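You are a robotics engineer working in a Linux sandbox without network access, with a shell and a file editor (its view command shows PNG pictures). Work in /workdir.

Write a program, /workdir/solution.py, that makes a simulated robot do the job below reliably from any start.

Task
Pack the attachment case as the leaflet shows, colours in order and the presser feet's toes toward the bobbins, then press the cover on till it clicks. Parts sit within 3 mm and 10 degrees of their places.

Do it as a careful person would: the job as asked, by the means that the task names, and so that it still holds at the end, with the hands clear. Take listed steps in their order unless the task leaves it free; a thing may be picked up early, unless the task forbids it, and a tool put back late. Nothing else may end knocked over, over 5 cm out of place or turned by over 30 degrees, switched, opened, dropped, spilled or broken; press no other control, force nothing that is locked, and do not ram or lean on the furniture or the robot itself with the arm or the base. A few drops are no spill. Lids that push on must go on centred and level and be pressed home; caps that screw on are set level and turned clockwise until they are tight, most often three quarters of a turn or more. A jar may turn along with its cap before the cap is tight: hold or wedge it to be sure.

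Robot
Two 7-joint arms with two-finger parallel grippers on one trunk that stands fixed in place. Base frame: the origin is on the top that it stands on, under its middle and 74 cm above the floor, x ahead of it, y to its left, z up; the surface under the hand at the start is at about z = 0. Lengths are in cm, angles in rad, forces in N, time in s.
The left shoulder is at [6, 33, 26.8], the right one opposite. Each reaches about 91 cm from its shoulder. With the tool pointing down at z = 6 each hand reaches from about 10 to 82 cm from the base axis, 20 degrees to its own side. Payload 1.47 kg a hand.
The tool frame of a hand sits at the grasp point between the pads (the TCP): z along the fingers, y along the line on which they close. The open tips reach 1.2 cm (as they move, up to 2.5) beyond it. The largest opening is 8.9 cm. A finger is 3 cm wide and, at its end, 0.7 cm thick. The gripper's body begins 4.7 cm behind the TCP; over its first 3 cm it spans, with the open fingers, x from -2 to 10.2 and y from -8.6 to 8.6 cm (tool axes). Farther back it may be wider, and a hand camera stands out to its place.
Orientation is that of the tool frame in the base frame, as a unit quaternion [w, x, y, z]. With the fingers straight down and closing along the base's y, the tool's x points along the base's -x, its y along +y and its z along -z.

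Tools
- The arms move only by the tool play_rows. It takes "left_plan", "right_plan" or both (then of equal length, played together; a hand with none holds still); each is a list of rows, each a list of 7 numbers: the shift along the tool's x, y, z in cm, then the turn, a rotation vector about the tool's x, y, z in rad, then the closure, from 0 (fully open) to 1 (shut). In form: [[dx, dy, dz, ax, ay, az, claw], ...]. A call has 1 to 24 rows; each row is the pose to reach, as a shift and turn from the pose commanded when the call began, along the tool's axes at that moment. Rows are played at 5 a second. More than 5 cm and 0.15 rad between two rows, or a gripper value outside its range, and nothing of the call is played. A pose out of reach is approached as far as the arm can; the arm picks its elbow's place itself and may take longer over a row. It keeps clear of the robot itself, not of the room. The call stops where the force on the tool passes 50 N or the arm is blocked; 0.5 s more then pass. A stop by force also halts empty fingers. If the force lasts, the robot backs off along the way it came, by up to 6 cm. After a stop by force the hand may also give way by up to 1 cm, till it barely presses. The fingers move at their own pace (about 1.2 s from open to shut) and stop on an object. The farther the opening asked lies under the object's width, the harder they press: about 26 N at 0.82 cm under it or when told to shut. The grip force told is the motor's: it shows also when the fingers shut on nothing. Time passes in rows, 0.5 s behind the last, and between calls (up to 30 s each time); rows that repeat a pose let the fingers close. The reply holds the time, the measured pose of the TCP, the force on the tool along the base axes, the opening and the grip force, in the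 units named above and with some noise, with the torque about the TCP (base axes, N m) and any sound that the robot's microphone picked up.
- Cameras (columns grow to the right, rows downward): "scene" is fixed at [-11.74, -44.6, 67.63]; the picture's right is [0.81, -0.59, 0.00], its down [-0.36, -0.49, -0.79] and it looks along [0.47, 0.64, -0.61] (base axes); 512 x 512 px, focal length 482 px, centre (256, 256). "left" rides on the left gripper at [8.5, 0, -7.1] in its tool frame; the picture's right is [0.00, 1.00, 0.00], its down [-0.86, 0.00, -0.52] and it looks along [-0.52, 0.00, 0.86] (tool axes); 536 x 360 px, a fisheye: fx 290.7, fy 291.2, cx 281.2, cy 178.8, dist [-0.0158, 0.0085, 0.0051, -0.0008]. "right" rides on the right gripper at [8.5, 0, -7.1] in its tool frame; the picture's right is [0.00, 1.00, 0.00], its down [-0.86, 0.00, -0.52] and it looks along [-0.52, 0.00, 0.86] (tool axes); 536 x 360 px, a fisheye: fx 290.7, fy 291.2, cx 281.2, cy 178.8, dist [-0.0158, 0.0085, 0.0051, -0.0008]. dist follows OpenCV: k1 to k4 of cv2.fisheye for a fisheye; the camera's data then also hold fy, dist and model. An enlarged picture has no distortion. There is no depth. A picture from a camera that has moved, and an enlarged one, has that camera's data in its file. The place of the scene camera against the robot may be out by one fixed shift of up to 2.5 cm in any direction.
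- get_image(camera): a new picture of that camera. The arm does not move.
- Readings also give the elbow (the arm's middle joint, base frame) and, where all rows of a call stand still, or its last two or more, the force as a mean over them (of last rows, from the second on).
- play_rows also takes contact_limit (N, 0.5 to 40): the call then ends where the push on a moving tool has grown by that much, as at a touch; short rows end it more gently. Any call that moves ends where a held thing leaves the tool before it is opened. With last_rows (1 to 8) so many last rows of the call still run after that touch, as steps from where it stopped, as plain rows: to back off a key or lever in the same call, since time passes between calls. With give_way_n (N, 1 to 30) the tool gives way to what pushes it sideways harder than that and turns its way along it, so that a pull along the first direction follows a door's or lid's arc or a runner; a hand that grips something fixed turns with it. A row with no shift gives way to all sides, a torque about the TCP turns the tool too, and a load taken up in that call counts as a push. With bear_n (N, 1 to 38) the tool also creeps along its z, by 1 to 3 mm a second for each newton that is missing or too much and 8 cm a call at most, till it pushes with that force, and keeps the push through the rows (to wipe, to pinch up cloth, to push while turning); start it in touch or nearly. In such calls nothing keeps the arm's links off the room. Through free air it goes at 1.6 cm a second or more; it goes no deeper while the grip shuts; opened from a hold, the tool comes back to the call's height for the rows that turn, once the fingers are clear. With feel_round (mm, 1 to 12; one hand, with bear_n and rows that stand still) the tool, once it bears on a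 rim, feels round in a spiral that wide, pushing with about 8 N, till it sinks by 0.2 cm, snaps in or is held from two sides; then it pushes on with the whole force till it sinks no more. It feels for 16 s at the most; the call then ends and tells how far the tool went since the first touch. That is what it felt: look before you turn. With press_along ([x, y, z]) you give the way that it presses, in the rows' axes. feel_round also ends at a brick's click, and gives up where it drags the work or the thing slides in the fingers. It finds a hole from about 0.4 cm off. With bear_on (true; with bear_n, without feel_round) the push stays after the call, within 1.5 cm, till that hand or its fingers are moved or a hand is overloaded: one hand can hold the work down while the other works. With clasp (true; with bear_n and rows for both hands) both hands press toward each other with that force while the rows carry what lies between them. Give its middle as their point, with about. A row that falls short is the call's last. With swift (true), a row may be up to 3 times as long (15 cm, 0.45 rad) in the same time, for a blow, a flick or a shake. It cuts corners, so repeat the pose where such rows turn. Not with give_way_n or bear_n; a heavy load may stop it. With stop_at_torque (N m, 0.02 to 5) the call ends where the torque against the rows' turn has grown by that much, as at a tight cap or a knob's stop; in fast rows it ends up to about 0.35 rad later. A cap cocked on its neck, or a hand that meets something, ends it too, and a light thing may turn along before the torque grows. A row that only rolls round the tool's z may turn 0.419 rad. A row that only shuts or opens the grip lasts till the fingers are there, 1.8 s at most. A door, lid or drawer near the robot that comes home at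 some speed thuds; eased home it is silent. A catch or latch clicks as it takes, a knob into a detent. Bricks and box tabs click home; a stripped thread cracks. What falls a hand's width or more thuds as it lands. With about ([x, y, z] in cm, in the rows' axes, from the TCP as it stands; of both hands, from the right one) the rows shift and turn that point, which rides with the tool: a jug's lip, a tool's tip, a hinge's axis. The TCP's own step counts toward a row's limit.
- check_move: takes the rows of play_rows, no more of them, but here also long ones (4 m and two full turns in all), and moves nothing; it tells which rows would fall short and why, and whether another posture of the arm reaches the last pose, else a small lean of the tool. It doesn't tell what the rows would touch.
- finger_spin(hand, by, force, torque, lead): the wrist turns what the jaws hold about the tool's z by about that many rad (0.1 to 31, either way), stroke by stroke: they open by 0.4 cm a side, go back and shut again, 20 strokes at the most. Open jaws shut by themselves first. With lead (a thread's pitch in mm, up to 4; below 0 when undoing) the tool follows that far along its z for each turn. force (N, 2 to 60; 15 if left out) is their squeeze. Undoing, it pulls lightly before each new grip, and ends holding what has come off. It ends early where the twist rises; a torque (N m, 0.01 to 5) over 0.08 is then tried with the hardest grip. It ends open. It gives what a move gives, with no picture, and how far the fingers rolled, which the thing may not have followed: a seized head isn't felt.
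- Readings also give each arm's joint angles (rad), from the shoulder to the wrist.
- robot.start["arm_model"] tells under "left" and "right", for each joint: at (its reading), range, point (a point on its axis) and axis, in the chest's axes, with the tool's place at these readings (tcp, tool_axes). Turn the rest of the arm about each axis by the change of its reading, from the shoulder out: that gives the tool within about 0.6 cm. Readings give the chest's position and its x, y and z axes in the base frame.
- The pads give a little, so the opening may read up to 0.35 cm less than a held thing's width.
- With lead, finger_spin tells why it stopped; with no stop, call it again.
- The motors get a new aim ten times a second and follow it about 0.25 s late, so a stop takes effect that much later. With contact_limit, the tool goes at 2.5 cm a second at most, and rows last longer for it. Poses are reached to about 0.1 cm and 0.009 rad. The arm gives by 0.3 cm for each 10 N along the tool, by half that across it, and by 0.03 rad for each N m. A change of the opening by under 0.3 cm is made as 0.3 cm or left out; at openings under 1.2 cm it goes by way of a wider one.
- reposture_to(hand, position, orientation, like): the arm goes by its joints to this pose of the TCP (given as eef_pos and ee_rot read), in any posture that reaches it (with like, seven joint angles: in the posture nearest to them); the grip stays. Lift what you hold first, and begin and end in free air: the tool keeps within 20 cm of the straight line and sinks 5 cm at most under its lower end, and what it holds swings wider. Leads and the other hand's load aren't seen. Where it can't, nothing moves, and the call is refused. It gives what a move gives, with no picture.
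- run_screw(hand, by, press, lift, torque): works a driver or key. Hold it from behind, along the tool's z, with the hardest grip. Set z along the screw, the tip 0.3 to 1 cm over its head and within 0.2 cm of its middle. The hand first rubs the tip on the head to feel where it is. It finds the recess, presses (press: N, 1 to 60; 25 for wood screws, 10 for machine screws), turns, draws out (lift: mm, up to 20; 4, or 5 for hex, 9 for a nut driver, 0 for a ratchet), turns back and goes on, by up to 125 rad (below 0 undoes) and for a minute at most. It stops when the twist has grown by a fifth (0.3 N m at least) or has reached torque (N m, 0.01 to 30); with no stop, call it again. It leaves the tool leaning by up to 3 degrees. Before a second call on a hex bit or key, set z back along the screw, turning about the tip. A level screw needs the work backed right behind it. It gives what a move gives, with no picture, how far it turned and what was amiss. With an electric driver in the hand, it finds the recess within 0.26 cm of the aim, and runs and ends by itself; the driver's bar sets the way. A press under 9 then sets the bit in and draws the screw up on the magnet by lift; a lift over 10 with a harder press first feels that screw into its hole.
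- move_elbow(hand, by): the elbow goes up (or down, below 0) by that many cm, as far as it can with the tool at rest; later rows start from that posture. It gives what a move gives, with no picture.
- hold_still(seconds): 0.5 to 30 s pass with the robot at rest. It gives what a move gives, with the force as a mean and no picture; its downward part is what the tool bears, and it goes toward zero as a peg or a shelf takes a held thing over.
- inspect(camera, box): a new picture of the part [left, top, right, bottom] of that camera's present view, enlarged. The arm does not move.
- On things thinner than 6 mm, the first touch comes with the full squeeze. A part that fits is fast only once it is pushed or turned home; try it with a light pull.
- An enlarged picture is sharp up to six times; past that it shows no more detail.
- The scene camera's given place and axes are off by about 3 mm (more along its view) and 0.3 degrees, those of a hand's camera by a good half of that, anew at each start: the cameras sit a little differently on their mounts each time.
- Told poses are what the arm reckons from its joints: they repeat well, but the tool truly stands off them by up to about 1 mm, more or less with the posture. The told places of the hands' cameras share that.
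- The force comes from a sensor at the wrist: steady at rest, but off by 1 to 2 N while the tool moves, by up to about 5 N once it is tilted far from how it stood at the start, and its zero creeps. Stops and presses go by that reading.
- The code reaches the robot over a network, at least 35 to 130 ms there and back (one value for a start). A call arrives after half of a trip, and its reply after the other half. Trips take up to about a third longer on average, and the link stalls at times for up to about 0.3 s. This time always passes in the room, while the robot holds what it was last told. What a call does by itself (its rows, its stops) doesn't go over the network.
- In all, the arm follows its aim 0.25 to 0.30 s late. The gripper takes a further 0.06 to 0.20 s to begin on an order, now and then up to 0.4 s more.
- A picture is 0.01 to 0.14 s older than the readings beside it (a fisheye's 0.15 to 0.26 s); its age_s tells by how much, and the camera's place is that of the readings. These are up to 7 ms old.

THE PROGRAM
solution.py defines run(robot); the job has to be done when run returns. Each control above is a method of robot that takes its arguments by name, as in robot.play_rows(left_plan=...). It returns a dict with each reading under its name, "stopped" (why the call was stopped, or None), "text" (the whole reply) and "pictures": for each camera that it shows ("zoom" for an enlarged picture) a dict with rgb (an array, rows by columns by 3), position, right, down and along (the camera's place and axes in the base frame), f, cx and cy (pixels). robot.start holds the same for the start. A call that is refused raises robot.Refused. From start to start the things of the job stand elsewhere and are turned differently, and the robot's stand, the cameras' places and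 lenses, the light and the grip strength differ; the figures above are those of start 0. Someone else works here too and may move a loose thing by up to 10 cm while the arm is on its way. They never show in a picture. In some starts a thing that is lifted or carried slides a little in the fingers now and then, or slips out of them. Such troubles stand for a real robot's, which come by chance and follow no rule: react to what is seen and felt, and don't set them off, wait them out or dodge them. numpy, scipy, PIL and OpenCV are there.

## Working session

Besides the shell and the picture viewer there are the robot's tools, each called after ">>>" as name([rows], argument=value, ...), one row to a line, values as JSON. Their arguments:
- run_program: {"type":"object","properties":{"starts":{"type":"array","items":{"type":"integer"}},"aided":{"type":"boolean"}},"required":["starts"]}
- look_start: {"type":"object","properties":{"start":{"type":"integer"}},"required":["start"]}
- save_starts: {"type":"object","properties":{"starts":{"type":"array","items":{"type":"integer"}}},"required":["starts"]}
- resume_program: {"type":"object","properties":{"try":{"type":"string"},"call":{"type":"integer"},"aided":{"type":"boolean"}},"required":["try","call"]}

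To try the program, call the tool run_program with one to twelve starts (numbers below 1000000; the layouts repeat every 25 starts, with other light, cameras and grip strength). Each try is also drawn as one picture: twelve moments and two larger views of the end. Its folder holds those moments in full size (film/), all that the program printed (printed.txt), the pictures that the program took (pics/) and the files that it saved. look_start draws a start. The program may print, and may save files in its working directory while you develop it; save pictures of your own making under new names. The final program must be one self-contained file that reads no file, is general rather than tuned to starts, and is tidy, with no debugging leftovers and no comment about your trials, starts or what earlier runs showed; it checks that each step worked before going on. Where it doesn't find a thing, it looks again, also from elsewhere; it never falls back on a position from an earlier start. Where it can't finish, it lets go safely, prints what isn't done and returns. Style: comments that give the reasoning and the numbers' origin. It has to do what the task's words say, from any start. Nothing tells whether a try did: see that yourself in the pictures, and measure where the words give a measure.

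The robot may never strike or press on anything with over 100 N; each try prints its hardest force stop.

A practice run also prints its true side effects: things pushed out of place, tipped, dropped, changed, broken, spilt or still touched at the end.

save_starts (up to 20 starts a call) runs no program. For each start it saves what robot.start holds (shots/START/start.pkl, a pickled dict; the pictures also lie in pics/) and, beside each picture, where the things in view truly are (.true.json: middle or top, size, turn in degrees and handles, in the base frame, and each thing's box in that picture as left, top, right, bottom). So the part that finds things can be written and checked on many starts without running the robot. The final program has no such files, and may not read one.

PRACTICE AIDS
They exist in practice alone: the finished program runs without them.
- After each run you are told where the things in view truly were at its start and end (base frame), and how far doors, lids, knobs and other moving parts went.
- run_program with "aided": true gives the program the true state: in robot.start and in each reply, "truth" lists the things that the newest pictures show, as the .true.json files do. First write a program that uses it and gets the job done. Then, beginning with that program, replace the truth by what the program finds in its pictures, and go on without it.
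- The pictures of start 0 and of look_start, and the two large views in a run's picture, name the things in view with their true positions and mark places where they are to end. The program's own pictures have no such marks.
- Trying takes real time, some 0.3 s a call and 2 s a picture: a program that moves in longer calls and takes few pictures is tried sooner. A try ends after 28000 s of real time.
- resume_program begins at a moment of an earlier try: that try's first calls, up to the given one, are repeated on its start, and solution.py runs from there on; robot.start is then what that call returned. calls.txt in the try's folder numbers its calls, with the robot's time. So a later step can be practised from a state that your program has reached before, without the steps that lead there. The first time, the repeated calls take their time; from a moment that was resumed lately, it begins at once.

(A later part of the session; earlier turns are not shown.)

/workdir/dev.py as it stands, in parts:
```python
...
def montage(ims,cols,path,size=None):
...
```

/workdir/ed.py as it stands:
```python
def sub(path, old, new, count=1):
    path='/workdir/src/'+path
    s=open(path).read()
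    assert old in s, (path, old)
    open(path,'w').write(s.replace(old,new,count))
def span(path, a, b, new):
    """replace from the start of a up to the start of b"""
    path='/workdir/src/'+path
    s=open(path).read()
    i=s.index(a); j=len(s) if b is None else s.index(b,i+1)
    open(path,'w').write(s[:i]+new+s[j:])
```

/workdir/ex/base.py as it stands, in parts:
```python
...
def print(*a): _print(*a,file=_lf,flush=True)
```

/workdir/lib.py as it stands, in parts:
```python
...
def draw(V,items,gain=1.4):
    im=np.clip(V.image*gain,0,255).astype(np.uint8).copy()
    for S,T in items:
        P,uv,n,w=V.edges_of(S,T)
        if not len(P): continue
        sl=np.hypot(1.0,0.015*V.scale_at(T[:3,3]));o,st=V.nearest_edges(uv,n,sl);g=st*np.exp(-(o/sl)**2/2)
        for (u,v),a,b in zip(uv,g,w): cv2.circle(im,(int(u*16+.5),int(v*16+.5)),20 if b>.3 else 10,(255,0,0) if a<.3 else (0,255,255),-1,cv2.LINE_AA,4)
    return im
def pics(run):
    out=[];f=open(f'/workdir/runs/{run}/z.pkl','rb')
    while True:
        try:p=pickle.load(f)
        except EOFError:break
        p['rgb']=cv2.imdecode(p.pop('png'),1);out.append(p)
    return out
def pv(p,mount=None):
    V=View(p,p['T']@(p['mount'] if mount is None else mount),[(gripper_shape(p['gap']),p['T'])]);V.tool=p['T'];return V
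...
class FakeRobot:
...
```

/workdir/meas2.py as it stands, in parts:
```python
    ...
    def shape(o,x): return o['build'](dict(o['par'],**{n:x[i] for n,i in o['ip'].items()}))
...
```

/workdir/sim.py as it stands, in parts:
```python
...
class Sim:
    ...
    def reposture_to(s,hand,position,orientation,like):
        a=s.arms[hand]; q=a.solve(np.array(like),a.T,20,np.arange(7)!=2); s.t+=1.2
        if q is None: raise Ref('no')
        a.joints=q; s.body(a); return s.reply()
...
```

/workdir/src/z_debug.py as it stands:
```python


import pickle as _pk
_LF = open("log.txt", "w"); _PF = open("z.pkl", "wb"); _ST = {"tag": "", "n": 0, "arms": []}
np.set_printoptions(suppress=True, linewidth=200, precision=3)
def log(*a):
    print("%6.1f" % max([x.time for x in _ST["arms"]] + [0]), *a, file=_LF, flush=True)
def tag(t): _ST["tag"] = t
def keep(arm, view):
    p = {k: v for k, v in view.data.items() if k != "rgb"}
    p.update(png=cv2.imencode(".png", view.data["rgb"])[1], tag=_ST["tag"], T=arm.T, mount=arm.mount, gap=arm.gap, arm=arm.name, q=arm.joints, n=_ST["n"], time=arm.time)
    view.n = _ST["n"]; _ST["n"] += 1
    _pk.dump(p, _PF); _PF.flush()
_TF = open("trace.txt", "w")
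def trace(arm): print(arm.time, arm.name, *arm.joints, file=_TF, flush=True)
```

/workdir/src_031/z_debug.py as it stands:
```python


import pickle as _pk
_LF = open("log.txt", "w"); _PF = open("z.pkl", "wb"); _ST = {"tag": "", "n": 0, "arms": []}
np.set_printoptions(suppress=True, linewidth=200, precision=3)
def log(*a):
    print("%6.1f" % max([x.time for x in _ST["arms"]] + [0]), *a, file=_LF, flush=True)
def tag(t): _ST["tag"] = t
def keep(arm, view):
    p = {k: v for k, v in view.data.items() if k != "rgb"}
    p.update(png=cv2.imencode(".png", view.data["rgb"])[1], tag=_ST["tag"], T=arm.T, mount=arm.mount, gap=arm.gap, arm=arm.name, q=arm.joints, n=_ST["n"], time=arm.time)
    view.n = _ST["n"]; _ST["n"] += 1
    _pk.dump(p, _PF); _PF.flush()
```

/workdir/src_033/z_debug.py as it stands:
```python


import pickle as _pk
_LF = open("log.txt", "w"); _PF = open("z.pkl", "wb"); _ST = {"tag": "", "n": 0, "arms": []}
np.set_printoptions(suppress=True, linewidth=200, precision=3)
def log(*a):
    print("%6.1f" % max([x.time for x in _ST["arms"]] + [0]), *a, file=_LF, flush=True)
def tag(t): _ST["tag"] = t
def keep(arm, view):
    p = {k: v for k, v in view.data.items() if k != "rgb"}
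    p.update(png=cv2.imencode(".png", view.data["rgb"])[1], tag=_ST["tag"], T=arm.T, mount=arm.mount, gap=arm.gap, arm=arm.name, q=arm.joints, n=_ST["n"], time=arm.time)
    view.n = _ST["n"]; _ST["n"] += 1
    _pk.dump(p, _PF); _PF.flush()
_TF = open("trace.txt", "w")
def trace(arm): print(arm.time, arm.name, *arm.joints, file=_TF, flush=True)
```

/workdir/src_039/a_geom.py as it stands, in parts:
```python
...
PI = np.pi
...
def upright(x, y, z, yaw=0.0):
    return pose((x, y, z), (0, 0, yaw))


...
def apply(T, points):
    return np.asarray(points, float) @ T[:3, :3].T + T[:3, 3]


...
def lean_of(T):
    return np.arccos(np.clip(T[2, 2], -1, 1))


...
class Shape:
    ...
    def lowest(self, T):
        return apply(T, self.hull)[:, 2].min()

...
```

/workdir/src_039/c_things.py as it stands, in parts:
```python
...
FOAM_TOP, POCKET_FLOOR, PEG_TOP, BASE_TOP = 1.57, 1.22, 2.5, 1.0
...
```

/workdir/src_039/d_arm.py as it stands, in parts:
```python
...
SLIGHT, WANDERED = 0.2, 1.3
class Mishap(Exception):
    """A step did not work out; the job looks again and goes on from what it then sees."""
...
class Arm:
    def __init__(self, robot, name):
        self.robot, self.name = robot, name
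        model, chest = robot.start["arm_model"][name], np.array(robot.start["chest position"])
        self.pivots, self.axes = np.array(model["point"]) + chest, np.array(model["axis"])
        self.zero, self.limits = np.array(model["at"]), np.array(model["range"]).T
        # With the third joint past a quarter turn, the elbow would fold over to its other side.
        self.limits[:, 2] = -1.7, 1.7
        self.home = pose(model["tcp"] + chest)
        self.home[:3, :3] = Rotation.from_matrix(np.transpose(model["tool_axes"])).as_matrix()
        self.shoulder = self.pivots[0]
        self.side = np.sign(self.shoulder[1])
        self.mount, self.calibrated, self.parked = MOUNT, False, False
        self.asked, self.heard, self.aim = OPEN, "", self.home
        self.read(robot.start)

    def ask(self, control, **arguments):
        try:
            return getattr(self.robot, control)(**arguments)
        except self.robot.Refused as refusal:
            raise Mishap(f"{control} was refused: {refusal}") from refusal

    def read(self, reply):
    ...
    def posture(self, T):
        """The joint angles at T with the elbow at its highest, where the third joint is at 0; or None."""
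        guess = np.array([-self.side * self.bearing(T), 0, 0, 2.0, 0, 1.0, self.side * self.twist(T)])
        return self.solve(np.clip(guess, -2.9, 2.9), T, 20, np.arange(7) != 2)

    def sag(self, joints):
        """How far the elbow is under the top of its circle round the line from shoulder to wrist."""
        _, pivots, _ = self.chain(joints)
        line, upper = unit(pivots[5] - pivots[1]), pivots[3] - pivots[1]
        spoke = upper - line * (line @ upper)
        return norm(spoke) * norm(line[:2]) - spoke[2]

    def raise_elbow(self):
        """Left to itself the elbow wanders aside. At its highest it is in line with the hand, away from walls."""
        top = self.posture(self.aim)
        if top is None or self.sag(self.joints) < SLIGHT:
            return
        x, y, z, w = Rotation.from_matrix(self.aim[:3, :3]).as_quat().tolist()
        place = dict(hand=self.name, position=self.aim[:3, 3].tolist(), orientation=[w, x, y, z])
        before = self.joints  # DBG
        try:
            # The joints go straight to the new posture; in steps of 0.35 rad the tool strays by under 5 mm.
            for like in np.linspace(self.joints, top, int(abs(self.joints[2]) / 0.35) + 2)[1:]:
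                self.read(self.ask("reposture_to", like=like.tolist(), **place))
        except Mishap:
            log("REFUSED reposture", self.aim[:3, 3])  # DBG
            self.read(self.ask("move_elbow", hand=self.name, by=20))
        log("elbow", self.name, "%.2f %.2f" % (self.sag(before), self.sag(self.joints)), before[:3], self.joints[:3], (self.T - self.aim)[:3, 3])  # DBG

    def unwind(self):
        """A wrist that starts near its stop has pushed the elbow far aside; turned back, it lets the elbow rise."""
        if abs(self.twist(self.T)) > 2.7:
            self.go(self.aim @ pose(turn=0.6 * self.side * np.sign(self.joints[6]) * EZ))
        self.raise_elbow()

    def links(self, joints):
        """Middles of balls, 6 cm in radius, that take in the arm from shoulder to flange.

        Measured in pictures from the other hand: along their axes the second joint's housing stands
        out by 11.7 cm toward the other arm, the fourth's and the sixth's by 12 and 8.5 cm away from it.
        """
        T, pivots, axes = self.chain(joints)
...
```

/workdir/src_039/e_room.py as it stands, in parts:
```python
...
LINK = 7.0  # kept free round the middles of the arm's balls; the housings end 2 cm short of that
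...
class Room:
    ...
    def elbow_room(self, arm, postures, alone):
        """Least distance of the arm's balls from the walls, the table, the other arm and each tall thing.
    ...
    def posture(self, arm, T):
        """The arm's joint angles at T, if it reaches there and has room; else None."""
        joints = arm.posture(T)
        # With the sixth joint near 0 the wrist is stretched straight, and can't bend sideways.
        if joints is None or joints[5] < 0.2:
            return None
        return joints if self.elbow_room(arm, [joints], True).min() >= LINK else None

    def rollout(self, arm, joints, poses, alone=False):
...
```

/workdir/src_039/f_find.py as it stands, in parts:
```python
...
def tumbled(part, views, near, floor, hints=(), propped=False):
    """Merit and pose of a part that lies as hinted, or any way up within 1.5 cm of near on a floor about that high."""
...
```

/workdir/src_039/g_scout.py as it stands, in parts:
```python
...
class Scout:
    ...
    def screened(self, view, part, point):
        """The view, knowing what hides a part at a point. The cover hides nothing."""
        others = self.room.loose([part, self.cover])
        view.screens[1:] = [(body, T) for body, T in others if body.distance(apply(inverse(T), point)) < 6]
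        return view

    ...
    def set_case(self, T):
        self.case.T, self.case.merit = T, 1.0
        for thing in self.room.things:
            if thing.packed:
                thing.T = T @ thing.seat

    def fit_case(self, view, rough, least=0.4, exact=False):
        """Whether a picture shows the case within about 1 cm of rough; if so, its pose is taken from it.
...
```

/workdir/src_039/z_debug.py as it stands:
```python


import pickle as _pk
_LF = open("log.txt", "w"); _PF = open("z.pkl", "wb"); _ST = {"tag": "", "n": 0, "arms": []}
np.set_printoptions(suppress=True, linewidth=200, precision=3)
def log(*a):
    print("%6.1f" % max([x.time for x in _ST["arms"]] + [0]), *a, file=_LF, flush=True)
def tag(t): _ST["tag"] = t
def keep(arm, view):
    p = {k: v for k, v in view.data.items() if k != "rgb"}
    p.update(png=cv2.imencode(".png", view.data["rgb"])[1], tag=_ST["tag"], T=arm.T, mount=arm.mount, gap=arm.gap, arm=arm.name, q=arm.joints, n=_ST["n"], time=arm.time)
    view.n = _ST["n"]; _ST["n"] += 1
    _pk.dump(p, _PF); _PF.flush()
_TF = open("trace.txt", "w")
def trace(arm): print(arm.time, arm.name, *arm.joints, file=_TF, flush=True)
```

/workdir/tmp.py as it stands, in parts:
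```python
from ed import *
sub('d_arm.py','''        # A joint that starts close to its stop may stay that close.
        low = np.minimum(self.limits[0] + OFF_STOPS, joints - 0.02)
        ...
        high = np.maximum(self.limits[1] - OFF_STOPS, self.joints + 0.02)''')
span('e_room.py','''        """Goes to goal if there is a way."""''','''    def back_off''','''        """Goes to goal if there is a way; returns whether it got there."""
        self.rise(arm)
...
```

```bash
cd /workdir && python - <<'E'
from ed import *
sub('d_arm.py','''        self.limits[:, 2] = -1.7, 1.7
''','''        self.limits[:, 2] = -1.7, 1.7
        # With the sixth near 0 the wrist is stretched straight: it can't bend sideways, and may fold over too.
        self.limits[0, 5] = 0.12
''')
span('d_arm.py','    def raise_elbow(self):','    def unwind(self):','''    def raise_elbow(self):
        """Left to itself the elbow wanders aside. At its highest it is in line with the hand, away from walls."""
        top = self.posture(self.aim)
        if top is None or self.sag(self.joints) < SLIGHT:
            return
        before = self.joints  # DBG
        # Unfolding a wrist that has folded over would swing the tool far off its place.
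        if self.joints[5] < 0.1 or not self.reposture(top):
            log("REFUSED reposture", self.aim[:3, 3])  # DBG
            self.read(self.ask("move_elbow", hand=self.name, by=20))
        log("elbow", self.name, "%.2f %.2f" % (self.sag(before), self.sag(self.joints)), before[:3], self.joints[:3], (self.T - self.aim)[:3, 3])  # DBG
        if self.stopped:
            raise Mishap("the elbow's swing was stopped: " + self.stopped)

    def reposture(self, joints):
        """Changes to other joint angles for the same pose; returns whether the robot agreed."""
        x, y, z, w = Rotation.from_matrix(self.aim[:3, :3]).as_quat().tolist()
        place = dict(hand=self.name, position=self.aim[:3, 3].tolist(), orientation=[w, x, y, z])
        # The joints go straight to the new posture; in steps of 0.35 rad the tool strays by under 5 mm.
        for like in np.linspace(self.joints, joints, int(abs(joints - self.joints).max() / 0.35) + 2)[1:]:
            try:
                self.read(self.robot.reposture_to(like=like.tolist(), **place))
            except self.robot.Refused:
                return False
            if self.stopped:
                break
        return True

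''')
sub('e_room.py','''        joints = arm.posture(T)
        # With the sixth joint near 0 the wrist is stretched straight, and can't bend sideways.
        if joints is None or joints[5] < 0.2:
            return None
        return joints if self.elbow_room(arm, [joints], True).min() >= LINK else None
''','''        joints = arm.posture(T)
        return joints if joints is not None and self.elbow_room(arm, [joints], True).min() >= LINK else None
''')
E
cat ed.py; sed -n '/def raise_elbow/,/def links/p' src/d_arm.py; grep -n -E "seam guide|DROP|MISHAP" runs/039_start703/log.txt | cut -c1-220 | tail -70
```

```text
def sub(path, old, new, count=1):
    path='/workdir/src/'+path
    s=open(path).read()
    assert old in s, (path, old)
    open(path,'w').write(s.replace(old,new,count))
def span(path, a, b, new):
    """replace from the start of a up to the start of b"""
    path='/workdir/src/'+path
    s=open(path).read()
    i=s.index(a); j=len(s) if b is None else s.index(b,i+1)
    open(path,'w').write(s[:i]+new+s[j:])
    def raise_elbow(self):
        """Left to itself the elbow wanders aside. At its highest it is in line with the hand, away from walls."""
        top = self.posture(self.aim)
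        if top is None or self.sag(self.joints) < SLIGHT:
            return
        before = self.joints  # DBG
        # Unfolding a wrist that has folded over would swing the tool far off its place.
        if self.joints[5] < 0.1 or not self.reposture(top):
            log("REFUSED reposture", self.aim[:3, 3])  # DBG
            self.read(self.ask("move_elbow", hand=self.name, by=20))
        log("elbow", self.name, "%.2f %.2f" % (self.sag(before), self.sag(self.joints)), before[:3], self.joints[:3], (self.T - self.aim)[:3, 3])  # DBG
        if self.stopped:
            raise Mishap("the elbow's swing was stopped: " + self.stopped)

    def reposture(self, joints):
        """Changes to other joint angles for the same pose; returns whether the robot agreed."""
        x, y, z, w = Rotation.from_matrix(self.aim[:3, :3]).as_quat().tolist()
        place = dict(hand=self.name, position=self.aim[:3, 3].tolist(), orientation=[w, x, y, z])
        # The joints go straight to the new posture; in steps of 0.35 rad the tool strays by under 5 mm.
        for like in np.linspace(self.joints, joints, int(abs(joints - self.joints).max() / 0.35) + 2)[1:]:
            try:
                self.read(self.robot.reposture_to(like=like.tolist(), **place))
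            except self.robot.Refused:
                return False
            if self.stopped:
                break
        return True

    def unwind(self):
        """A wrist that starts near its stop has pushed the elbow far aside; turned back, it lets the elbow rise."""
        if abs(self.twist(self.T)) > 2.7:
            self.go(self.aim @ pose(turn=0.6 * self.side * np.sign(self.joints[6]) * EZ))
        self.raise_elbow()

    def links(self, joints):
5:  18.9 speck [ 34.  -29.5   0.8] red bobbin 0.25 yellow bobbin 0.25 zip foot 0.05 gliding foot 0.02 hemming foot 0.37 bobbin case 0.00 orange needle pack 0.82 oil bottle 0.24 seam guide 0.03
6:  18.9 speck [19.  -2.5  0.8] zip foot 0.07 gliding foot 0.07 bobbin case 0.06 purple needle pack 0.70 seam guide 0.08
8:  18.9 speck [  9.5 -19.5   0.8] orange needle pack 0.22 red bobbin 0.91 zip foot 0.21 gliding foot 0.19 bobbin case 0.01 seam guide 0.07
10:  18.9 speck [ 26.  -51.    0.8] zip foot 0.41 gliding foot 0.36 bobbin case 0.30 seam guide 0.69
11:  18.9 speck [ 49.  -35.    0.8] yellow bobbin 0.31 orange needle pack 0.26 oil bottle 0.29 seam guide 0.06 zip foot 0.18 gliding foot 0.10 hemming foot 0.80 bobbin case 0.03
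12:  18.9 speck [ 20.  -40.5   0.8] seam guide 0.27 zip foot 0.21 gliding foot 0.25 bobbin case 0.82
13:  18.9 speck [24.  25.5  0.8] bobbin case 0.18 seam guide 0.26 zip foot 0.22 gliding foot 0.22
14:  18.9 speck [ 41.  -54.5   0.8] bobbin case 0.05 seam guide 0.11 green bobbin 0.85 zip foot 0.17 gliding foot 0.16
15:  18.9 speck [ 40.5 -43.5   0.8] bobbin case 0.86 seam guide 0.28 zip foot 0.19 gliding foot 0.17
16:  18.9 speck [11.   7.   0.8] bobbin case 0.17 seam guide 0.25 zip foot 0.20 gliding foot 0.21
17:  18.9 speck [ 23.  -34.5   0.8] bobbin case 0.32 seam guide 0.38 zip foot 0.50 gliding foot 0.73
18:  18.9 speck [27.5 16.5  0.8] bobbin case 0.12 gliding foot 0.22 seam guide 0.27 zip foot 0.25
19:  18.9 speck [ 31.5 -39.5   0.8] bobbin case 0.29 gliding foot 0.56 seam guide 0.39 zip foot 0.70
20:  18.9 speck [ 54.  -38.    0.8] bobbin case 0.03 gliding foot 0.19 zip foot 0.23 seam guide 0.11 blue bobbin 0.82
63:   seam guide 0.69 (array([ 25.64, -51.14,  -0.  ]), 65)
106: 158.6 DROP yellow bobbin [ 27.628 -11.008   4.653] 1.27
107: 160.2 MISHAP yellow bobbin it slipped out of the fingers
112: 173.4 speck [ 29.5  -17.     2.17] zip foot 0.20 gliding foot 0.13 hemming foot 0.28 bobbin case 0.09 orange needle pack 0.27 oil bottle 0.17 seam guide 0.12 yellow bobbin 0.94 yellow bobbin 0.95
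384: 618.4 DROP oil bottle [ 35.016 -18.474   6.325] 1.76
385: 619.8 MISHAP oil bottle it slipped out of the fingers
392: 641.9 speck [ 40.  -16.    0.8] red bobbin 0.00 yellow bobbin 0.44 zip foot 0.03 gliding foot 0.15 hemming foot 0.24 bobbin case 0.00 orange needle pack 0.17 seam guide 0.16 oil bottle 0.00 oil bottle 0.00
396: 653.9 speck [ 36.   -18.     2.17] yellow bobbin 0.32 zip foot 0.17 gliding foot 0.06 hemming foot 0.35 bobbin case 0.12 orange needle pack 0.25 seam guide 0.07 oil bottle 0.25 oil bottle 0.82
397: 653.9 speck [35.5  -8.    2.17] red bobbin 0.00 zip foot 0.31 gliding foot 0.06 hemming foot 0.33 bobbin case 0.03 orange needle pack 0.55 purple needle pack 0.01 seam guide 0.12
510: 710.9 speck [43.  27.5  0.8] red bobbin 0.31 yellow bobbin 0.31 zip foot 0.16 gliding foot 0.13 hemming foot 0.25 bobbin case 0.01 orange needle pack 0.19 seam guide 0.02 oil bottle 0.89 oil bottle 0.89
526: 752.7 == seam guide [ 25.64 -51.14   0.8 ]
547: 762.4 option right seam guide cost 2.9 w 1.20 1.4 lean 0.00 put 0.00 twists 0.32 -0.64 goal [ 30.9 -14.8   1.2] 14
557: 778.0 DROP seam guide [ 31.598 -16.556   7.408] 0.32
558: 779.6 MISHAP seam guide it slipped out of the fingers
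559: 779.6 == seam guide False
562: 791.7 in seat seam guide 121 0.50 0.32
565: 798.0 speck [ 31.  -28.    0.8] zip foot 0.32 gliding foot 0.39 bobbin case 0.34 seam guide 0.80 seam guide 0.82
566: 798.0 speck [35.5  -8.    2.17] red bobbin 0.00 yellow bobbin 0.00 zip foot 0.08 gliding foot 0.06 hemming foot 0.41 bobbin case 0.01 orange needle pack 0.54 purple needle pack 0.00 oil bottle 0.00 seam guide 0.20 s
571: 817.5 study seam guide 2 0.76 at [ 30.768 -29.028   0.836] lean 0.01 lowest 0.03
572: 817.5 == seam guide [ 30.77 -29.03   0.8 ]
575: 817.5 option right seam guide cost 1.3 w 1.20 1.4 lean 0.00 put 0.00 twists -1.56 -0.64 goal [ 30.8 -14.9   1.2] 7
582: 830.9 DROP seam guide [ 30.806 -18.206   6.267] 0.36
583: 832.5 MISHAP seam guide it slipped out of the fingers
584: 832.5 == seam guide False
587: 845.3 in seat seam guide 130 0.48 0.30
590: 851.8 speck [ 29.   -18.     2.17] zip foot 0.31 gliding foot 0.32 bobbin case 0.63 seam guide 0.35 seam guide 0.46
591: 851.8 speck [35.5  -8.    2.17] red bobbin 0.00 yellow bobbin 0.00 zip foot 0.06 gliding foot 0.10 hemming foot 0.41 bobbin case 0.01 orange needle pack 0.47 purple needle pack 0.01 oil bottle 0.00 seam guide 0.18 s
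595: 865.5 speck [ 29.   -20.     2.17] zip foot 0.30 gliding foot 0.17 bobbin case 0.63 seam guide 0.41 seam guide 0.52
600: 881.3 speck [ 28.5  -18.     2.17] zip foot 0.40 gliding foot 0.35 bobbin case 0.77 seam guide 0.56 seam guide 0.50
606: 899.1 speck [ 29.   -20.5    2.17] zip foot 0.33 gliding foot 0.26 bobbin case 0.68 seam guide 0.32 seam guide 0.49
607: 899.1 speck [ 29.5  -17.5    2.17] zip foot 0.28 gliding foot 0.28 bobbin case 0.68 seam guide 0.48 seam guide 0.40
665:1030.6 speck [63.  29.5  0.8] zip foot 0.18 gliding foot 0.20 bobbin case 0.22 seam guide 0.28 seam guide 0.38
679:1064.0 == seam guide False
681:1076.2 in seat seam guide 183 0.49 0.05
684:1085.0 speck [ 29.   -20.5    2.17] blue bobbin 0.00 zip foot 0.35 gliding foot 0.34 bobbin case 0.67 seam guide 0.38 seam guide 0.48
688:1098.6 speck [ 29.   -18.5    2.17] zip foot 0.33 gliding foot 0.35 bobbin case 0.69 seam guide 0.41 seam guide 0.46
689:1098.6 speck [35.5  -8.    2.17] red bobbin 0.00 zip foot 0.15 gliding foot 0.06 hemming foot 0.49 bobbin case 0.02 orange needle pack 0.61 purple needle pack 0.03 seam guide 0.12 seam guide 0.20
693:1117.5 speck [ 28.5  -17.5    2.17] zip foot 0.31 gliding foot 0.31 bobbin case 0.79 seam guide 0.40 seam guide 0.51
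711:1140.4 speck [63.  29.   0.8] zip foot 0.18 gliding foot 0.19 bobbin case 0.20 seam guide 0.28 seam guide 0.45
716:1156.1 speck [ 29.   -18.     2.17] zip foot 0.42 gliding foot 0.43 bobbin case 0.64 seam guide 0.35 seam guide 0.41
769:1293.1 == seam guide False
773:1307.8 in seat seam guide 233 0.50 0.43
776:1314.2 speck [ 29.   -18.     2.17] zip foot 0.32 gliding foot 0.38 bobbin case 0.60 seam guide 0.35 seam guide 0.44
777:1314.2 speck [35.5  -8.    2.17] red bobbin 0.00 yellow bobbin 0.00 zip foot 0.05 gliding foot 0.09 hemming foot 0.42 bobbin case 0.01 orange needle pack 0.47 purple needle pack 0.01 oil bottle 0.00 seam guide 0.19 s
781:1328.1 speck [ 29.   -20.     2.17] zip foot 0.35 gliding foot 0.20 bobbin case 0.62 seam guide 0.40 seam guide 0.52
786:1343.2 speck [ 28.5  -17.5    2.17] zip foot 0.36 gliding foot 0.32 bobbin case 0.78 seam guide 0.57 seam guide 0.46
792:1360.9 speck [ 29.   -20.5    2.17] blue bobbin 0.00 zip foot 0.28 gliding foot 0.33 bobbin case 0.66 seam guide 0.32 seam guide 0.49
866:1503.5 speck [63.  29.5  0.8] zip foot 0.21 gliding foot 0.21 bobbin case 0.16 seam guide 0.23 seam guide 0.36
```

```bash
cd /workdir && python - <<'E'
from lib import *
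P=pics('039_start703')
for p in P[126:156]: print(p['n'],p['time'],p['arm'],p['tag'] if isinstance(p['tag'],str) else p['tag'][:2],p['rgb'].shape)
sel=[129,130,132,133,136,137,140,141]
montage([np.clip(P[i]['rgb']*1.3,0,255).astype(np.uint8) for i in sel],4,'v.png',(400,400))
E
cat src/c_things.py | sed -n '1,226p'
```

```text
126 798.0 right ('speck', array([35.5 , -8.  ,  2.17])) (536, 536, 3)
127 809.4 right ('study', 'seam guide') (536, 536, 3)
128 817.5 right ('study', 'seam guide') (536, 536, 3)
129 823.1 right ('pick', 'seam guide') (536, 536, 3)
130 839.1 right ('pick', 'seam guide') (536, 536, 3)
131 845.3 right ('pick', 'seam guide') (536, 536, 3)
132 851.8 right survey (360, 536, 3)
133 851.8 right case (536, 536, 3)
134 851.8 right ('speck', array([ 29.  , -18.  ,   2.17])) (536, 536, 3)
135 851.8 right ('speck', array([35.5 , -8.  ,  2.17])) (536, 536, 3)
136 865.5 right survey (360, 536, 3)
137 865.5 right case (536, 536, 3)
138 865.5 right ('speck', array([ 29.  , -20.  ,   2.17])) (536, 536, 3)
139 881.3 right survey (360, 536, 3)
140 881.3 right case (536, 536, 3)
141 881.3 right ('speck', array([ 28.5 , -18.  ,   2.17])) (536, 536, 3)
142 899.1 right survey (360, 536, 3)
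143 899.1 right case (536, 536, 3)
144 899.1 right ('speck', array([ 29.  , -20.5 ,   2.17])) (536, 536, 3)
145 899.1 right ('speck', array([ 29.5 , -17.5 ,   2.17])) (536, 536, 3)
146 912.4 right survey (360, 536, 3)
147 912.4 right case (536, 536, 3)
148 918.3 right survey (360, 536, 3)
149 918.3 right case (536, 536, 3)
150 931.9 right survey (360, 536, 3)
151 931.9 right case (536, 536, 3)
152 940.8 right survey (360, 536, 3)
153 940.8 right case (536, 536, 3)
154 945.4 right survey (360, 536, 3)
155 945.4 right case (536, 536, 3)


# ----------------------------------------------------------------------------
# The things of the job. All sizes are measured from enlarged hand-camera views.
# ----------------------------------------------------------------------------

FOAM_TOP, POCKET_FLOOR, PEG_TOP, BASE_TOP = 1.57, 1.22, 2.5, 1.0
POCKET_PLAY = 0.06  # between a part and each wall of its pocket


def bobbin_shape():
    shape = Shape(0.1)
    shape.lathe((1.043, 0, SHARP), (1.043, 0.9, SHARP))
    for z, face in ((0, -1), (0.9, 1)):
        shape.ring(0, 0, 0.31, z, (-1, 0), (0, face))
    return shape


def foot_shape(width, length):
    """A sole with a needle slot in its toe (toward -y) and a forked shank near its heel."""
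    shape = Shape(0.1)
    y, slot, fork = length / 2 - 0.85, 0.105, 0.175
    shape.block(0, 0, width, length, 0, 0.4, 0.09)
    shape.rim(0, y, 0.8, 1.0, 2.4, EZ, 0.055)
    shape.posts(0, y, 0.8, 1.0, 0.4, 2.4, 0.055)
    shape.box(0, y, 0.8, 1.0, 0.4, 1.5)
    shape.rim(0, y, 0.8, 2 * fork, 1.5, EZ, shows=SHARP)
    for side in (-1, 1):
        shape.box(0, y + side * (0.5 + fork) / 2, 0.8, 0.5 - fork, 1.5, 2.4)
        shape.line((-0.4, y + side * fork, 2.4), (0.4, y + side * fork, 2.4), -side * EY, EZ, shows=SHARP)
        for other in (-1, 1):
            prong = (0.4 * other, y + side * fork)
            shape.line((*prong, 1.5), (*prong, 2.4), -side * EY, other * EX, shows=SHARP)
            z = 0.2 + 0.2 * other
            shape.line((side * slot, -length / 2, z), (side * slot, -0.21, z), -side * EX, other * EZ, shows=SHARP)
    return shape


def bobbin_case_shape():
    shape = Shape(0.1)
    shape.lathe((1.15, 0.1, SHARP), (1.15, 1.06, OUTLINE), (0.95, 1.36, SHARP))
    shape.block(0, 0, 1.8, 0.5, 1.36, 1.48, 0.04)
    return shape


def pack_shape():
    shape = Shape(0.12)
    shape.block(0, 0, 4.8, 2.2, 0, 1.5, 0.07)
    return shape


def oil_shape():
    shape = Shape(0.12)
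    shape.lathe((1.3, 0.1, SHARP), (1.3, 2.4, SHARP), (0.65, 3.0, INNER), (0.65, 3.6, OUTLINE), (0.2, 4.2, SHARP))
    return shape


def guide_shape():
    shape = Shape(0.1)
    shape.block(0, 0, 1.9, 3.4, 0, 0.57, 0.09)
    shape.block(0, 0, 1.2, 2.6, 0.57, 1.6, 0.11)
    shape.rim(0, 0, 1.2, 2.6, 0.57, EZ, shows=INNER)
    return shape


def handle_shape():
    """The cover's handle, in the cover's frame."""
    shape = Shape(0.15)
    shape.block(0, 0, 6.9, 1.58, 5.2, 7.0, 0.29)
    shape.rim(0, 0, 6.9, 1.58, 5.22, -EZ, 0.29)
    return shape


def cover_shape():
    """Of the clear shell only the top's rim shows well, and it hides nothing."""
    shape = Shape(0.5)
    shape.rim(0, 0, 20.16, 13.85, 5.2, EZ, shows=SHARP)
    shape.include(handle_shape(), 0, 0, 0)
    return shape


def leaflet_shape():
    """An A3 card that leans back by 27 degrees, from the middle of its foot; its prop ends 19.3 cm behind."""
    shape = Shape(1.0)
    top, front = np.array([0, 13.5, 26.5]), unit(np.array([0, -26.5, 13.5]))
    for end, out in ((0 * top, -unit(top)), (top, unit(top))):
        shape.line(end - 21 * EX, end + 21 * EX, front, out, shows=SHARP)
    for side in (-1, 1):
        shape.line(side * 21 * EX, top + side * 21 * EX, front, side * EX, shows=SHARP)
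    return shape


def leaflet_body():
    """The leaflet as a stair of boxes, 0.3 cm too large for the error of its pose."""
    shape = Shape(1.0)
    for z in np.arange(0, 27, 1.5):
        front = z * 13.5 / 26.5 - 0.3
        shape.box(0, (front + 19.6) / 2, 42.6, 19.6 - front, z, z + 1.5)
    return shape


def case_shape(parts, contents):
    """The case with the edges of those seats that are still empty and, if asked for, of the parts in the others."""
    shape = Shape(0.5)
    shape.block(0, 0, 21, 14.6, 0, BASE_TOP, 0.12)
    shape.rim(0, 0, 19.6, 13.2, FOAM_TOP, EZ, shows=OUTLINE)
    shape.step = 0.25
    for part in parts:
        x, y, z = part.seat[:3, 3]
        half = np.array(part.shape.solids[0][3:5]) + POCKET_PLAY
        if part.packed:
            if contents:
                # Their edges are sampled three times as densely as the case's.
                shape.include(part.shape, x, y, z, 0.3, FOAM_TOP - 0.01)
        elif part.on_peg:
            shape.ring(x, y, 0.157, PEG_TOP, (1, 1), (0, 1))
        else:
            # A pale floor shows against the dark foam: up to the near rim, and to the foot of the far wall.
            for z, shows in ((FOAM_TOP, OUTLINE), (POCKET_FLOOR, INNER)):
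                if part.round:
                    shape.ring(x, y, half[0], z, (-1, 0), (0, 1), shows)
                else:
                    shape.rim(x, y, *2 * half, z, EZ, hole=True, shows=shows)
    return shape


class Part:
    """A thing of the job, and what is known of where it is: its pose T, or None.

    seat: its place in the case's frame (x to the robot's right, y away from it).
    alike: the turn about z after which it looks the same; 0 for any.
    holds: (direction in which the jaws may close, width there); 'None' is any direction.
    pinch: the point between the fingertips, in its own frame.
    hue: of its colour, in degrees; None for bare metal and black.
    shown: how far toward the camera it is held from the fingers' middle, lest they hide it.
    """

    def __init__(self, name, shape, seat, alike, holds, pinch, hue=None, shown=0.0):
        self.name, self.shape, self.body, self.seat = name, shape, shape, pose(seat)
        self.alike, self.holds, self.pinch, self.hue, self.shown = alike, holds, np.array(pinch, float), hue, shown
        self.round = any(direction is None for direction, _ in holds)
        self.on_peg = seat[2] == FOAM_TOP  # bobbins: they have no upside
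        self.lettered = name.endswith("pack")
        self.T, self.merit, self.packed = None, 0.0, False
        self.last_seen, self.steps, self.tries, self.stops = None, 0, [], []

    @property
    def middle(self):
        return np.mean(self.body.bounds, 0)

    @property
    def place(self):
        return apply(self.T, self.middle)

    @property
    def standing(self):
        return lean_of(self.T) < 0.06

    def lose(self):
        if self.merit == 1:
            self.last_seen = self.place
        self.T, self.merit, self.packed = None, 0.0, False

    def failures(self):
        """The (arm, tool pose) pairs with which it was to be taken from where it still is."""
        return [(arm, tool) for place, arm, tool in self.tries if norm(place - self.place) < 2]

    def aligned(self, T, like):
        """Of the poses that look the same as T, the one whose yaw is nearest to that of like."""
        turn = yaw_of(inverse(T) @ like)
        return T @ pose(turn=(self.alike * round(turn / self.alike) if self.alike else turn) * EZ)


def job_parts():
    """The parts in the leaflet's order, with the seats that it shows for them."""
    parts = []
    for i, (colour, hue) in enumerate((("red", 0), ("yellow", 50), ("green", 140), ("blue", 220))):
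        parts.append(Part(colour + " bobbin", bobbin_shape(), (-7.5 + 3.6 * i, -4.5, FOAM_TOP), 0,
                          [(None, 2.1)], (0, 0, 0.2), hue))
    for name, x, size, hue in (("zip", -7.7, (1.1, 3.6), None), ("gliding", -4.1, (1.6, 3.0), None),
                               ("hemming", -0.5, (2.2, 2.5), 42)):
        parts.append(Part(name + " foot", foot_shape(*size), (x, -0.2, POCKET_FLOOR), 2 * PI,
                          [(PI / 2, 1.0), (0, 0.8)], (0, size[1] / 2 - 0.85, 0.9), hue, 0.8))
    for y in (-4.3, -0.3):
        parts.append(Part("bobbin case", bobbin_case_shape(), (7.4, y, POCKET_FLOOR), PI,
                          [(None, 2.3)], (0, 0, 0.5)))
    for colour, x, hue in (("orange", -6.4, 25), ("purple", -0.2, 290)):
        parts.append(Part(colour + " needle pack", pack_shape(), (x, 4.4, POCKET_FLOOR), PI,
                          [(PI / 2, 2.2), (0, 4.8)], (0, 0, 0.55), hue))
    parts.append(Part("oil bottle", oil_shape(), (7.0, 4.0, POCKET_FLOOR), 0, [(None, 2.6)], (0, 0, 0.7), 50))
    parts.append(Part("seam guide", guide_shape(), (3.4, -0.2, POCKET_FLOOR), PI,
                      [(0, 1.2), (PI / 2, 2.6)], (0, 0, 0.75), None, 0.7))
    return parts


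def job_cover():
    cover = Part("cover", cover_shape(), (0, 0, BASE_TOP), PI, [(PI / 2, 1.6), (0, 6.9)], (0, 0, 5.4), 220)
    cover.body = Shape(1)
    cover.body.box(0, 0, 20.4, 14, 0, 5.2)
    cover.body.box(0, 0, 6.9, 1.6, 5.2, 7.0)
    return cover


def job_case(parts):
    case = Part("case", Shape(1), (0, 0, 0), 2 * PI, [], (0, 0, 0))
    case.body.box(0, 0, 21, 14.6, 0, BASE_TOP)
    case.body.box(0, 0, 19.6, 13.2, 0, FOAM_TOP)
    for part in parts:
        if part.on_peg:
            case.body.cone(*part.seat[:2, 3], 0.27, 0.27, FOAM_TOP, PEG_TOP)
    return case


def tip_reach(gap):
    """How far the fingertips reach beyond the TCP: they swing on 5.5 cm links, 1.24 when open."""
    return 1.24 + np.sqrt(5.5 ** 2 - (gap / 2 - 0.9) ** 2) - 4.204


def gripper_shape(gap):
    """Fingertips, fingers, knuckles and body in the tool frame."""
    shape, tip = Shape(1), tip_reach(gap)
    finger = (3, 0.75, tip - 1.25, tip), (3, 1.4, tip - 4, tip - 1.25), (3.4, 4.2, -4.7, tip - 4)
    for side, (width, thick, z0, z1) in product((-1, 1), finger):
        shape.box(0, side * (gap + thick) / 2, width, thick, z0, z1)
    shape.box(0, 0, 7, 10.4, -12, -4.7)
    return shape
```

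View /workdir/v.png

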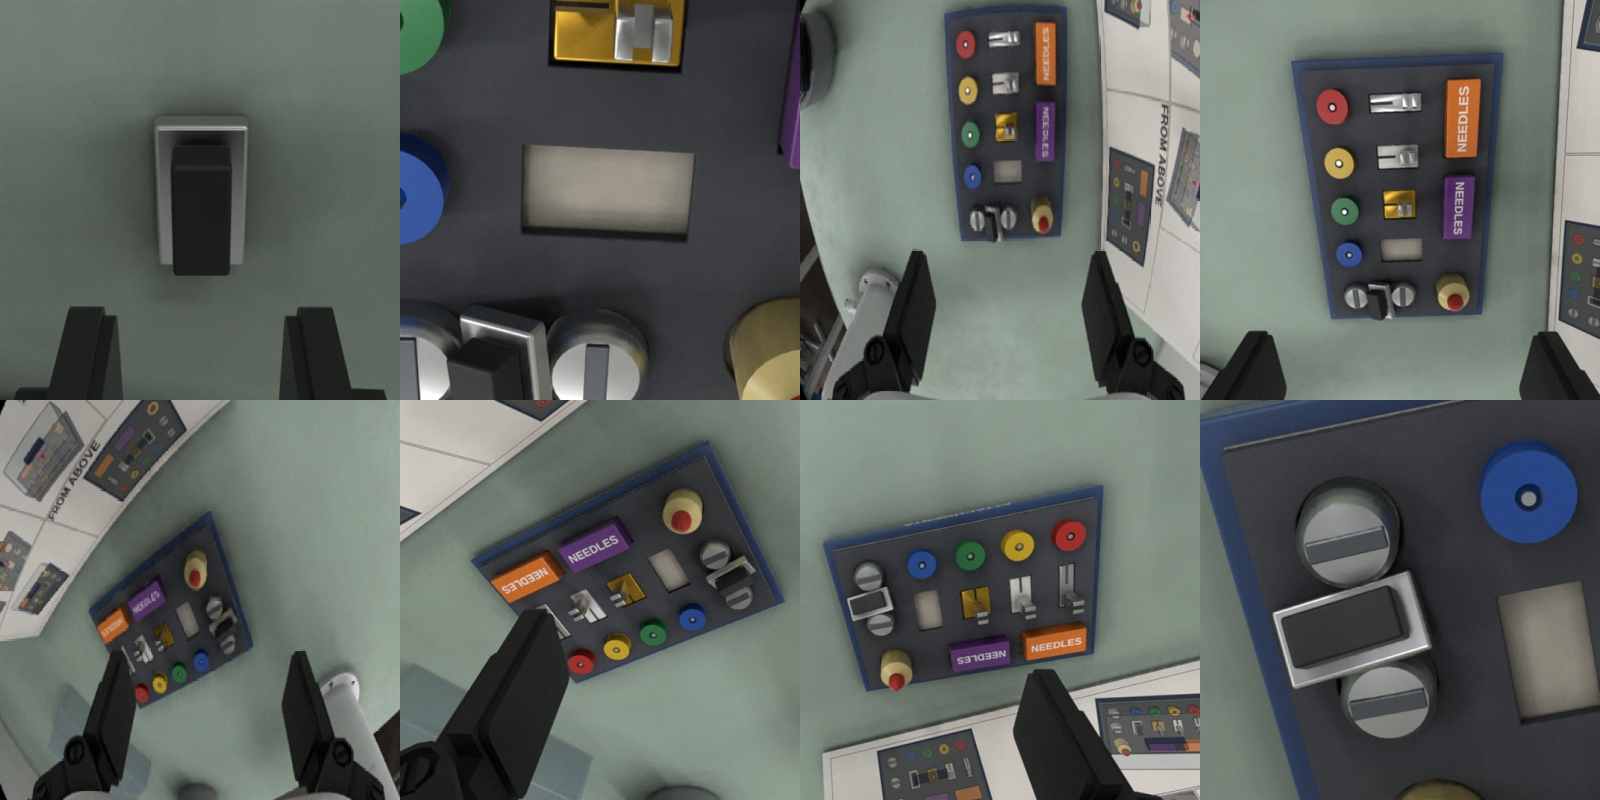

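```bash
cd /workdir && ls *.py && cat build.py && for f in x_*.py extra*.py; do echo "--- $f"; head -60 $f; done 2>/dev/null | head -150
```

```text
build.py
dev.py
ed.py
kin_test.py
lib.py
m_case.py
m_case2.py
m_parts.py
m_parts2.py
maps.py
meas.py
meas2.py
mont.py
rep.py
sim.py
solution.py
t_begin.py
t_blob.py
t_cal.py
t_cal2.py
t_case.py
t_case2.py
t_case3.py
t_clear.py
t_cls.py
t_fall.py
t_fing.py
t_grip.py
t_hand.py
t_held.py
t_heldstat.py
t_leaf.py
t_leaf2.py
t_links.py
t_margins.py
t_nearwall.py
t_odd.py
t_off.py
t_seat.py
t_shift.py
t_short.py
t_span.py
t_starts.py
t_stray.py
t_study.py
t_survey.py
t_thru.py
t_trace.py
t_tumble.py
t_unused.py
t_wall.py
tmp.py
import glob,sys
mode=sys.argv[1] if len(sys.argv)>1 else 'debug'
files=sorted(glob.glob('/workdir/src/[a-y]_*.py'))
if mode=='final':
    out=''.join(l for f in files for l in open(f) if not l.rstrip().endswith('# DBG'))
else:
    out=''.join(open(f).read() for f in files+['/workdir/src/z_debug.py']+sys.argv[2:])
compile(out,'solution.py','exec')
open('/workdir/solution.py','w').write(out);print(mode,out.count('\n'),'lines')
--- x_*.py
--- extra*.py
```

```bash
cd /workdir && cat src/b_view.py | sed -n '1,166p'
```

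```text
# ----------------------------------------------------------------------------
# Pictures, and fitting a shape's edges to them
# ----------------------------------------------------------------------------

FEW_EDGES = 30  # fewer samples than this, half a bobbin's rim, can fit by chance and count for less


class View:
    """A picture, its camera's pose, and the (shape, pose) pairs known to stand in the way."""

    def __init__(self, picture, camera, screens=()):
        self.data = picture
        self.image = picture["rgb"].astype(np.float32)
        self.smooth = cv2.GaussianBlur(self.image, (0, 0), 1.0)
        self.camera = camera
        self.screens = list(screens)
        self._lines = {}

    @property
    def eye(self):
        return self.camera[:3, 3]

    def pixels(self, points):
        """Array coordinates (column, row) of points; the told centre counts from a pixel's corner."""
        c = (np.asarray(points, float) - self.eye) @ self.camera[:3, :3]
        if self.data.get("model") == "fisheye":
            r = np.hypot(c[..., 0], c[..., 1]) + 1e-9
            angle = np.minimum(np.arctan2(r, c[..., 2]), 1.5)
            scale = angle * np.polyval([*self.data["dist"][::-1], 1], angle ** 2) / r
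        else:
            scale = 1 / np.maximum(c[..., 2], 1e-3)
        focal = (self.data["f"], self.data.get("fy", self.data["f"]))
        return c[..., :2] * scale[..., None] * focal + (self.data["cx"] - 0.5, self.data["cy"] - 0.5)

    def inside(self, uv, border=0):
        rows, columns = self.image.shape[:2]
        return ((uv >= border) & (uv <= (columns - 1 - border, rows - 1 - border))).all(-1)

    def sample(self, uv):
        uv = uv.astype(np.float32)
        return cv2.remap(self.image, uv[..., 0], uv[..., 1], cv2.INTER_LINEAR,
                         borderMode=cv2.BORDER_REPLICATE)

    def scale_at(self, point):
        """Pixels per cm at a point."""
        return self.data["f"] / norm(point - self.eye)

    def sees(self, points):
        """Which points are in the picture and, with 0.3 mm to spare, behind none of the screens."""
        seen = self.inside(self.pixels(points), 4)
        for shape, T in self.screens:
            back = inverse(T)
            seen &= ~shape.blocks(apply(back, points), apply(back, self.eye), -0.03)
        return seen

    def edges_of(self, shape, T):
        """A posed shape's visible edges: points, pixels, normals in the picture, weights."""
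        point, along, weight = shape.outline(apply(inverse(T), self.eye))
        point, along, weight = apply(T, point[weight > 0]), along[weight > 0] @ T[:3, :3].T, weight[weight > 0]
        seen = self.sees(point)
        point, along, uv = point[seen], along[seen], self.pixels(point[seen])
        run = self.pixels(point + 0.01 * along) - uv
        # An edge that is seen end-on is short in the picture, and counts as little.
        length = np.minimum(norm(run) / (0.01 * self.scale_at(point)), 1)
        return point, uv, unit(run)[:, ::-1] * (1, -1), weight[seen] * length

    def nearest_edges(self, uv, normal, reach):
        """Offset (px) along each normal to the likeliest edge, and its strength from 0 to 1."""
        t = np.arange(-int(2.5 * reach + 4), int(2.5 * reach + 4) + 1)
        lines = uv[:, None] + normal[:, None] * t[:, None]
        along = (normal[:, ::-1] * (-1, 1))[:, None]
        # Three parallel lines, 2 px apart, average the grain out.
        profile = sum(self.sample(lines + k * along) for k in (-2, 0, 2)) / 3
        slope = norm(gaussian_filter1d(profile, 1.0, axis=1, order=1))
        peak = (slope[:, 1:-1] >= slope[:, :-2]) & (slope[:, 1:-1] > slope[:, 2:])
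        merit = peak * (edge_strength(slope) * slope ** 0.3)[:, 1:-1] * np.exp(-t[1:-1] ** 2 / (2 * reach ** 2))
        row, i = np.arange(len(uv)), merit.argmax(1) + 1
        left, top, right = slope[row, i - 1], slope[row, i], slope[row, i + 1]
        offset = t[i] + np.clip(0.5 * (left - right) / np.minimum(left - 2 * top + right, -1e-6), -1, 1)
        return offset, edge_strength(top) * (merit.max(1) > 0)

    def line_field(self, blur):
        """Per pixel, the nearby edges' strength times exp(2i * their normal's angle).

        Doubling the angle makes light-to-dark equal dark-to-light (bare metal shows
        both), and lets clutter of all directions cancel.
        """
        blur = round(max(blur, 1.0), 1)
        if blur not in self._lines:
            gx, gy = (cv2.Sobel(self.smooth, cv2.CV_32F, i, 1 - i, scale=1 / 8) for i in (1, 0))
            doubled = ((gx + 1j * gy) ** 2).sum(2)
            slope = np.sqrt(abs(doubled))
            crest = slope / (cv2.dilate(slope, np.ones((3, 3))) + 1e-6)
            field = doubled / (abs(doubled) + 1e-6) * edge_strength(slope) * crest ** 4
            real, imag = (cv2.GaussianBlur(part.astype(np.float32), (0, 0), blur) for part in (field.real, field.imag))
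            self._lines[blur] = (real + 1j * imag) * blur
        return self._lines[blur]


def edge_strength(slope):
    """Grain makes slopes of about 1 grey level a pixel, true edges 4 and more."""
    return slope ** 2 / (slope ** 2 + 3.0 ** 2)


def support(shape, T, view):
    """The share of a posed shape's visible edges that the picture bears out."""
    point, uv, normal, weight = view.edges_of(shape, T)
    if not len(point):
        return 0.0
    # The shapes are true to about 0.15 mm, the edge finder to a pixel.
    slack = np.hypot(1.0, 0.015 * view.scale_at(T[:3, 3]))
    offset, strength = view.nearest_edges(uv, normal, slack)
    return (weight * strength * np.exp(-(offset / slack) ** 2 / 2)).sum() / max(weight.sum(), FEW_EDGES)


def fit(shape, start, views, spread, reach, frame=None):
    """The pose near start at which the shape's edges lie on those of the pictures.

    spread: how far (cm, rad) it may be off along and about the axes of frame.
    reach: how far (cm) edges are sought at first; this narrows to a pixel or two.
    """
    frame = start if frame is None else frame
    local, axes = inverse(frame) @ start, frame[:3, :3].T
    x, stiffness = np.zeros(6), 1 / np.array(spread, float) ** 2
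    for wideness in [*np.linspace(1, 0, 7), 0]:
        T, A, b = frame @ pose(x[:3], x[3:]) @ local, np.diag(stiffness), -stiffness * x
        for view in views:
            point, uv, normal, weight = view.edges_of(shape, T)
            if len(point) < 6:
                continue
            scale = view.scale_at(T[:3, 3])
            last = np.hypot(1.0, 0.012 * scale)
            pixels = last * max(reach * scale / last, 1) ** wideness
            offset, strength = view.nearest_edges(uv, normal, pixels)
            # Neighbouring samples err together, so each counts as no better than the reach.
            weight = weight * strength / (1 + (offset / (0.6 * pixels)) ** 2) / pixels ** 2
            moves = [*axes, *(np.cross(axis, point - apply(frame, x[:3])) for axis in axes)]
            J = np.stack([((view.pixels(point + 1e-4 * m) - uv) * normal).sum(1) / 1e-4 for m in moves], 1)
            A, b = A + J.T @ (weight[:, None] * J), b + J.T @ (weight * offset)
        x += np.linalg.solve(A, b)
    return frame @ pose(x[:3], x[3:]) @ local


def scan(shape, poses, view, span, step, directions=(EX, EY)):
    """Each pose slid by up to span along the directions to where it suits the picture best.

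    Returns (score, pose) pairs, the best first. Over such short slides the
    outline keeps its look, so it is only shifted in the picture.
    """
    field = view.line_field(0.7 * step * view.scale_at(poses[0][:3, 3]))
    steps = np.arange(-round(span / step), round(span / step) + 1) * step
    slides = np.stack(np.meshgrid(*[steps] * len(directions)), -1).reshape(-1, len(directions)) @ directions
    found = []
    for T in poses:
        point, uv, normal, weight = view.edges_of(shape, T)
        if len(point) < 6:
            found.append((0.0, T))
            continue
        middle = point.mean(0)
        at = np.rint(uv + (view.pixels(middle + slides) - view.pixels(middle))[:, None]).astype(int)
        lines = field[np.clip(at[..., 1], 0, field.shape[0] - 1), np.clip(at[..., 0], 0, field.shape[1] - 1)]
        score = (lines @ (weight * (normal[:, 0] - 1j * normal[:, 1]) ** 2)).real / max(weight.sum(), FEW_EDGES)
        found.append((score.max(), shifted(T, slides[score.argmax()])))
    return sorted(found, key=first, reverse=True)
```

```bash
cd /workdir && cat > t_703.py <<'E'
from lib import *
import lib,time,re
lib.log=lambda *a: print(*a)
P=pics('039_start703')
L=open('runs/039_start703/log.txt').read()
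print([l for l in L.split('\n') if 'case fit' in l and 850<float(l[:6])<900])
R=FakeRobot(3); arms=[Arm(R,k) for k in('left','right')]
def fresh():
    sc=Scout(arms); sc.untouched=False
    for p in sc.parts[:-1]: p.packed=True; p.merit=1.0
    V=pv(P[133]); sc.set_case(upright(30.9,-11.45,0,-PI/2)); sc.fit_case(V,sc.case.T)
    return sc
sc=fresh(); g=sc.parts[-1]
ims=[]
for pair in ((134,138),(138,141),(141,144),(134,145),(134,141)):
    near=np.array([28.7,-19,2.5])
    views=[sc.screened(pv(P[i]),g,near) for i in pair]
    t=time.time()
    a=tumbled(g,views,near,FOAM_TOP); b=tumbled(g,views,near,FOAM_TOP,propped=True)
    for s,T in (a,b): print(pair,'%.2f'%s,apply(T,g.middle),'lean %.2f'%lean_of(T),'low %.2f'%g.shape.lowest(T))
    print(time.time()-t)
    ims+=[draw(v,[(g.shape,max(a,b,key=first)[1])]) for v in views]
    g.T=max(a,b,key=first)[1]
montage(ims,5,'v.png',(360,360))
pickle.dump(g.T,open('g703.pkl','wb'))
E
python t_703.py
```

```text
[' 851.8 case fit 133 0.75 [ 31.012 -11.474   0.011] [-0.     0.     0.002]', ' 865.5 case fit 137 0.70 [ 31.024 -11.444  -0.001] [-0.     0.     0.002]', ' 881.3 case fit 140 0.74 [ 31.023 -11.486  -0.004] [-0.     0.    -0.003]', ' 899.1 case fit 143 0.76 [ 31.023 -11.481   0.002] [ 0.     0.    -0.001]']Traceback (most recent call last):
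  File "/workdir/t_703.py", line 13, in <module>
    sc=fresh(); g=sc.parts[-1]
  File "/workdir/t_703.py", line 11, in fresh
    V=pv(P[133]); sc.set_case(upright(30.9,-11.45,0,-PI/2)); sc.fit_case(V,sc.case.T)
                                                             ~~~~~~~~~~~^^^^^^^^^^^^^
  File "/workdir/src/g_scout.py", line 326, in fit_case
    log("case fit", view.n, "%.2f" % score, T[:3, 3], turn_of(T @ pose(turn=PI / 2 * EZ)))  # DBG
                    ^^^^^^
AttributeError: 'View' object has no attribute 'n'
```

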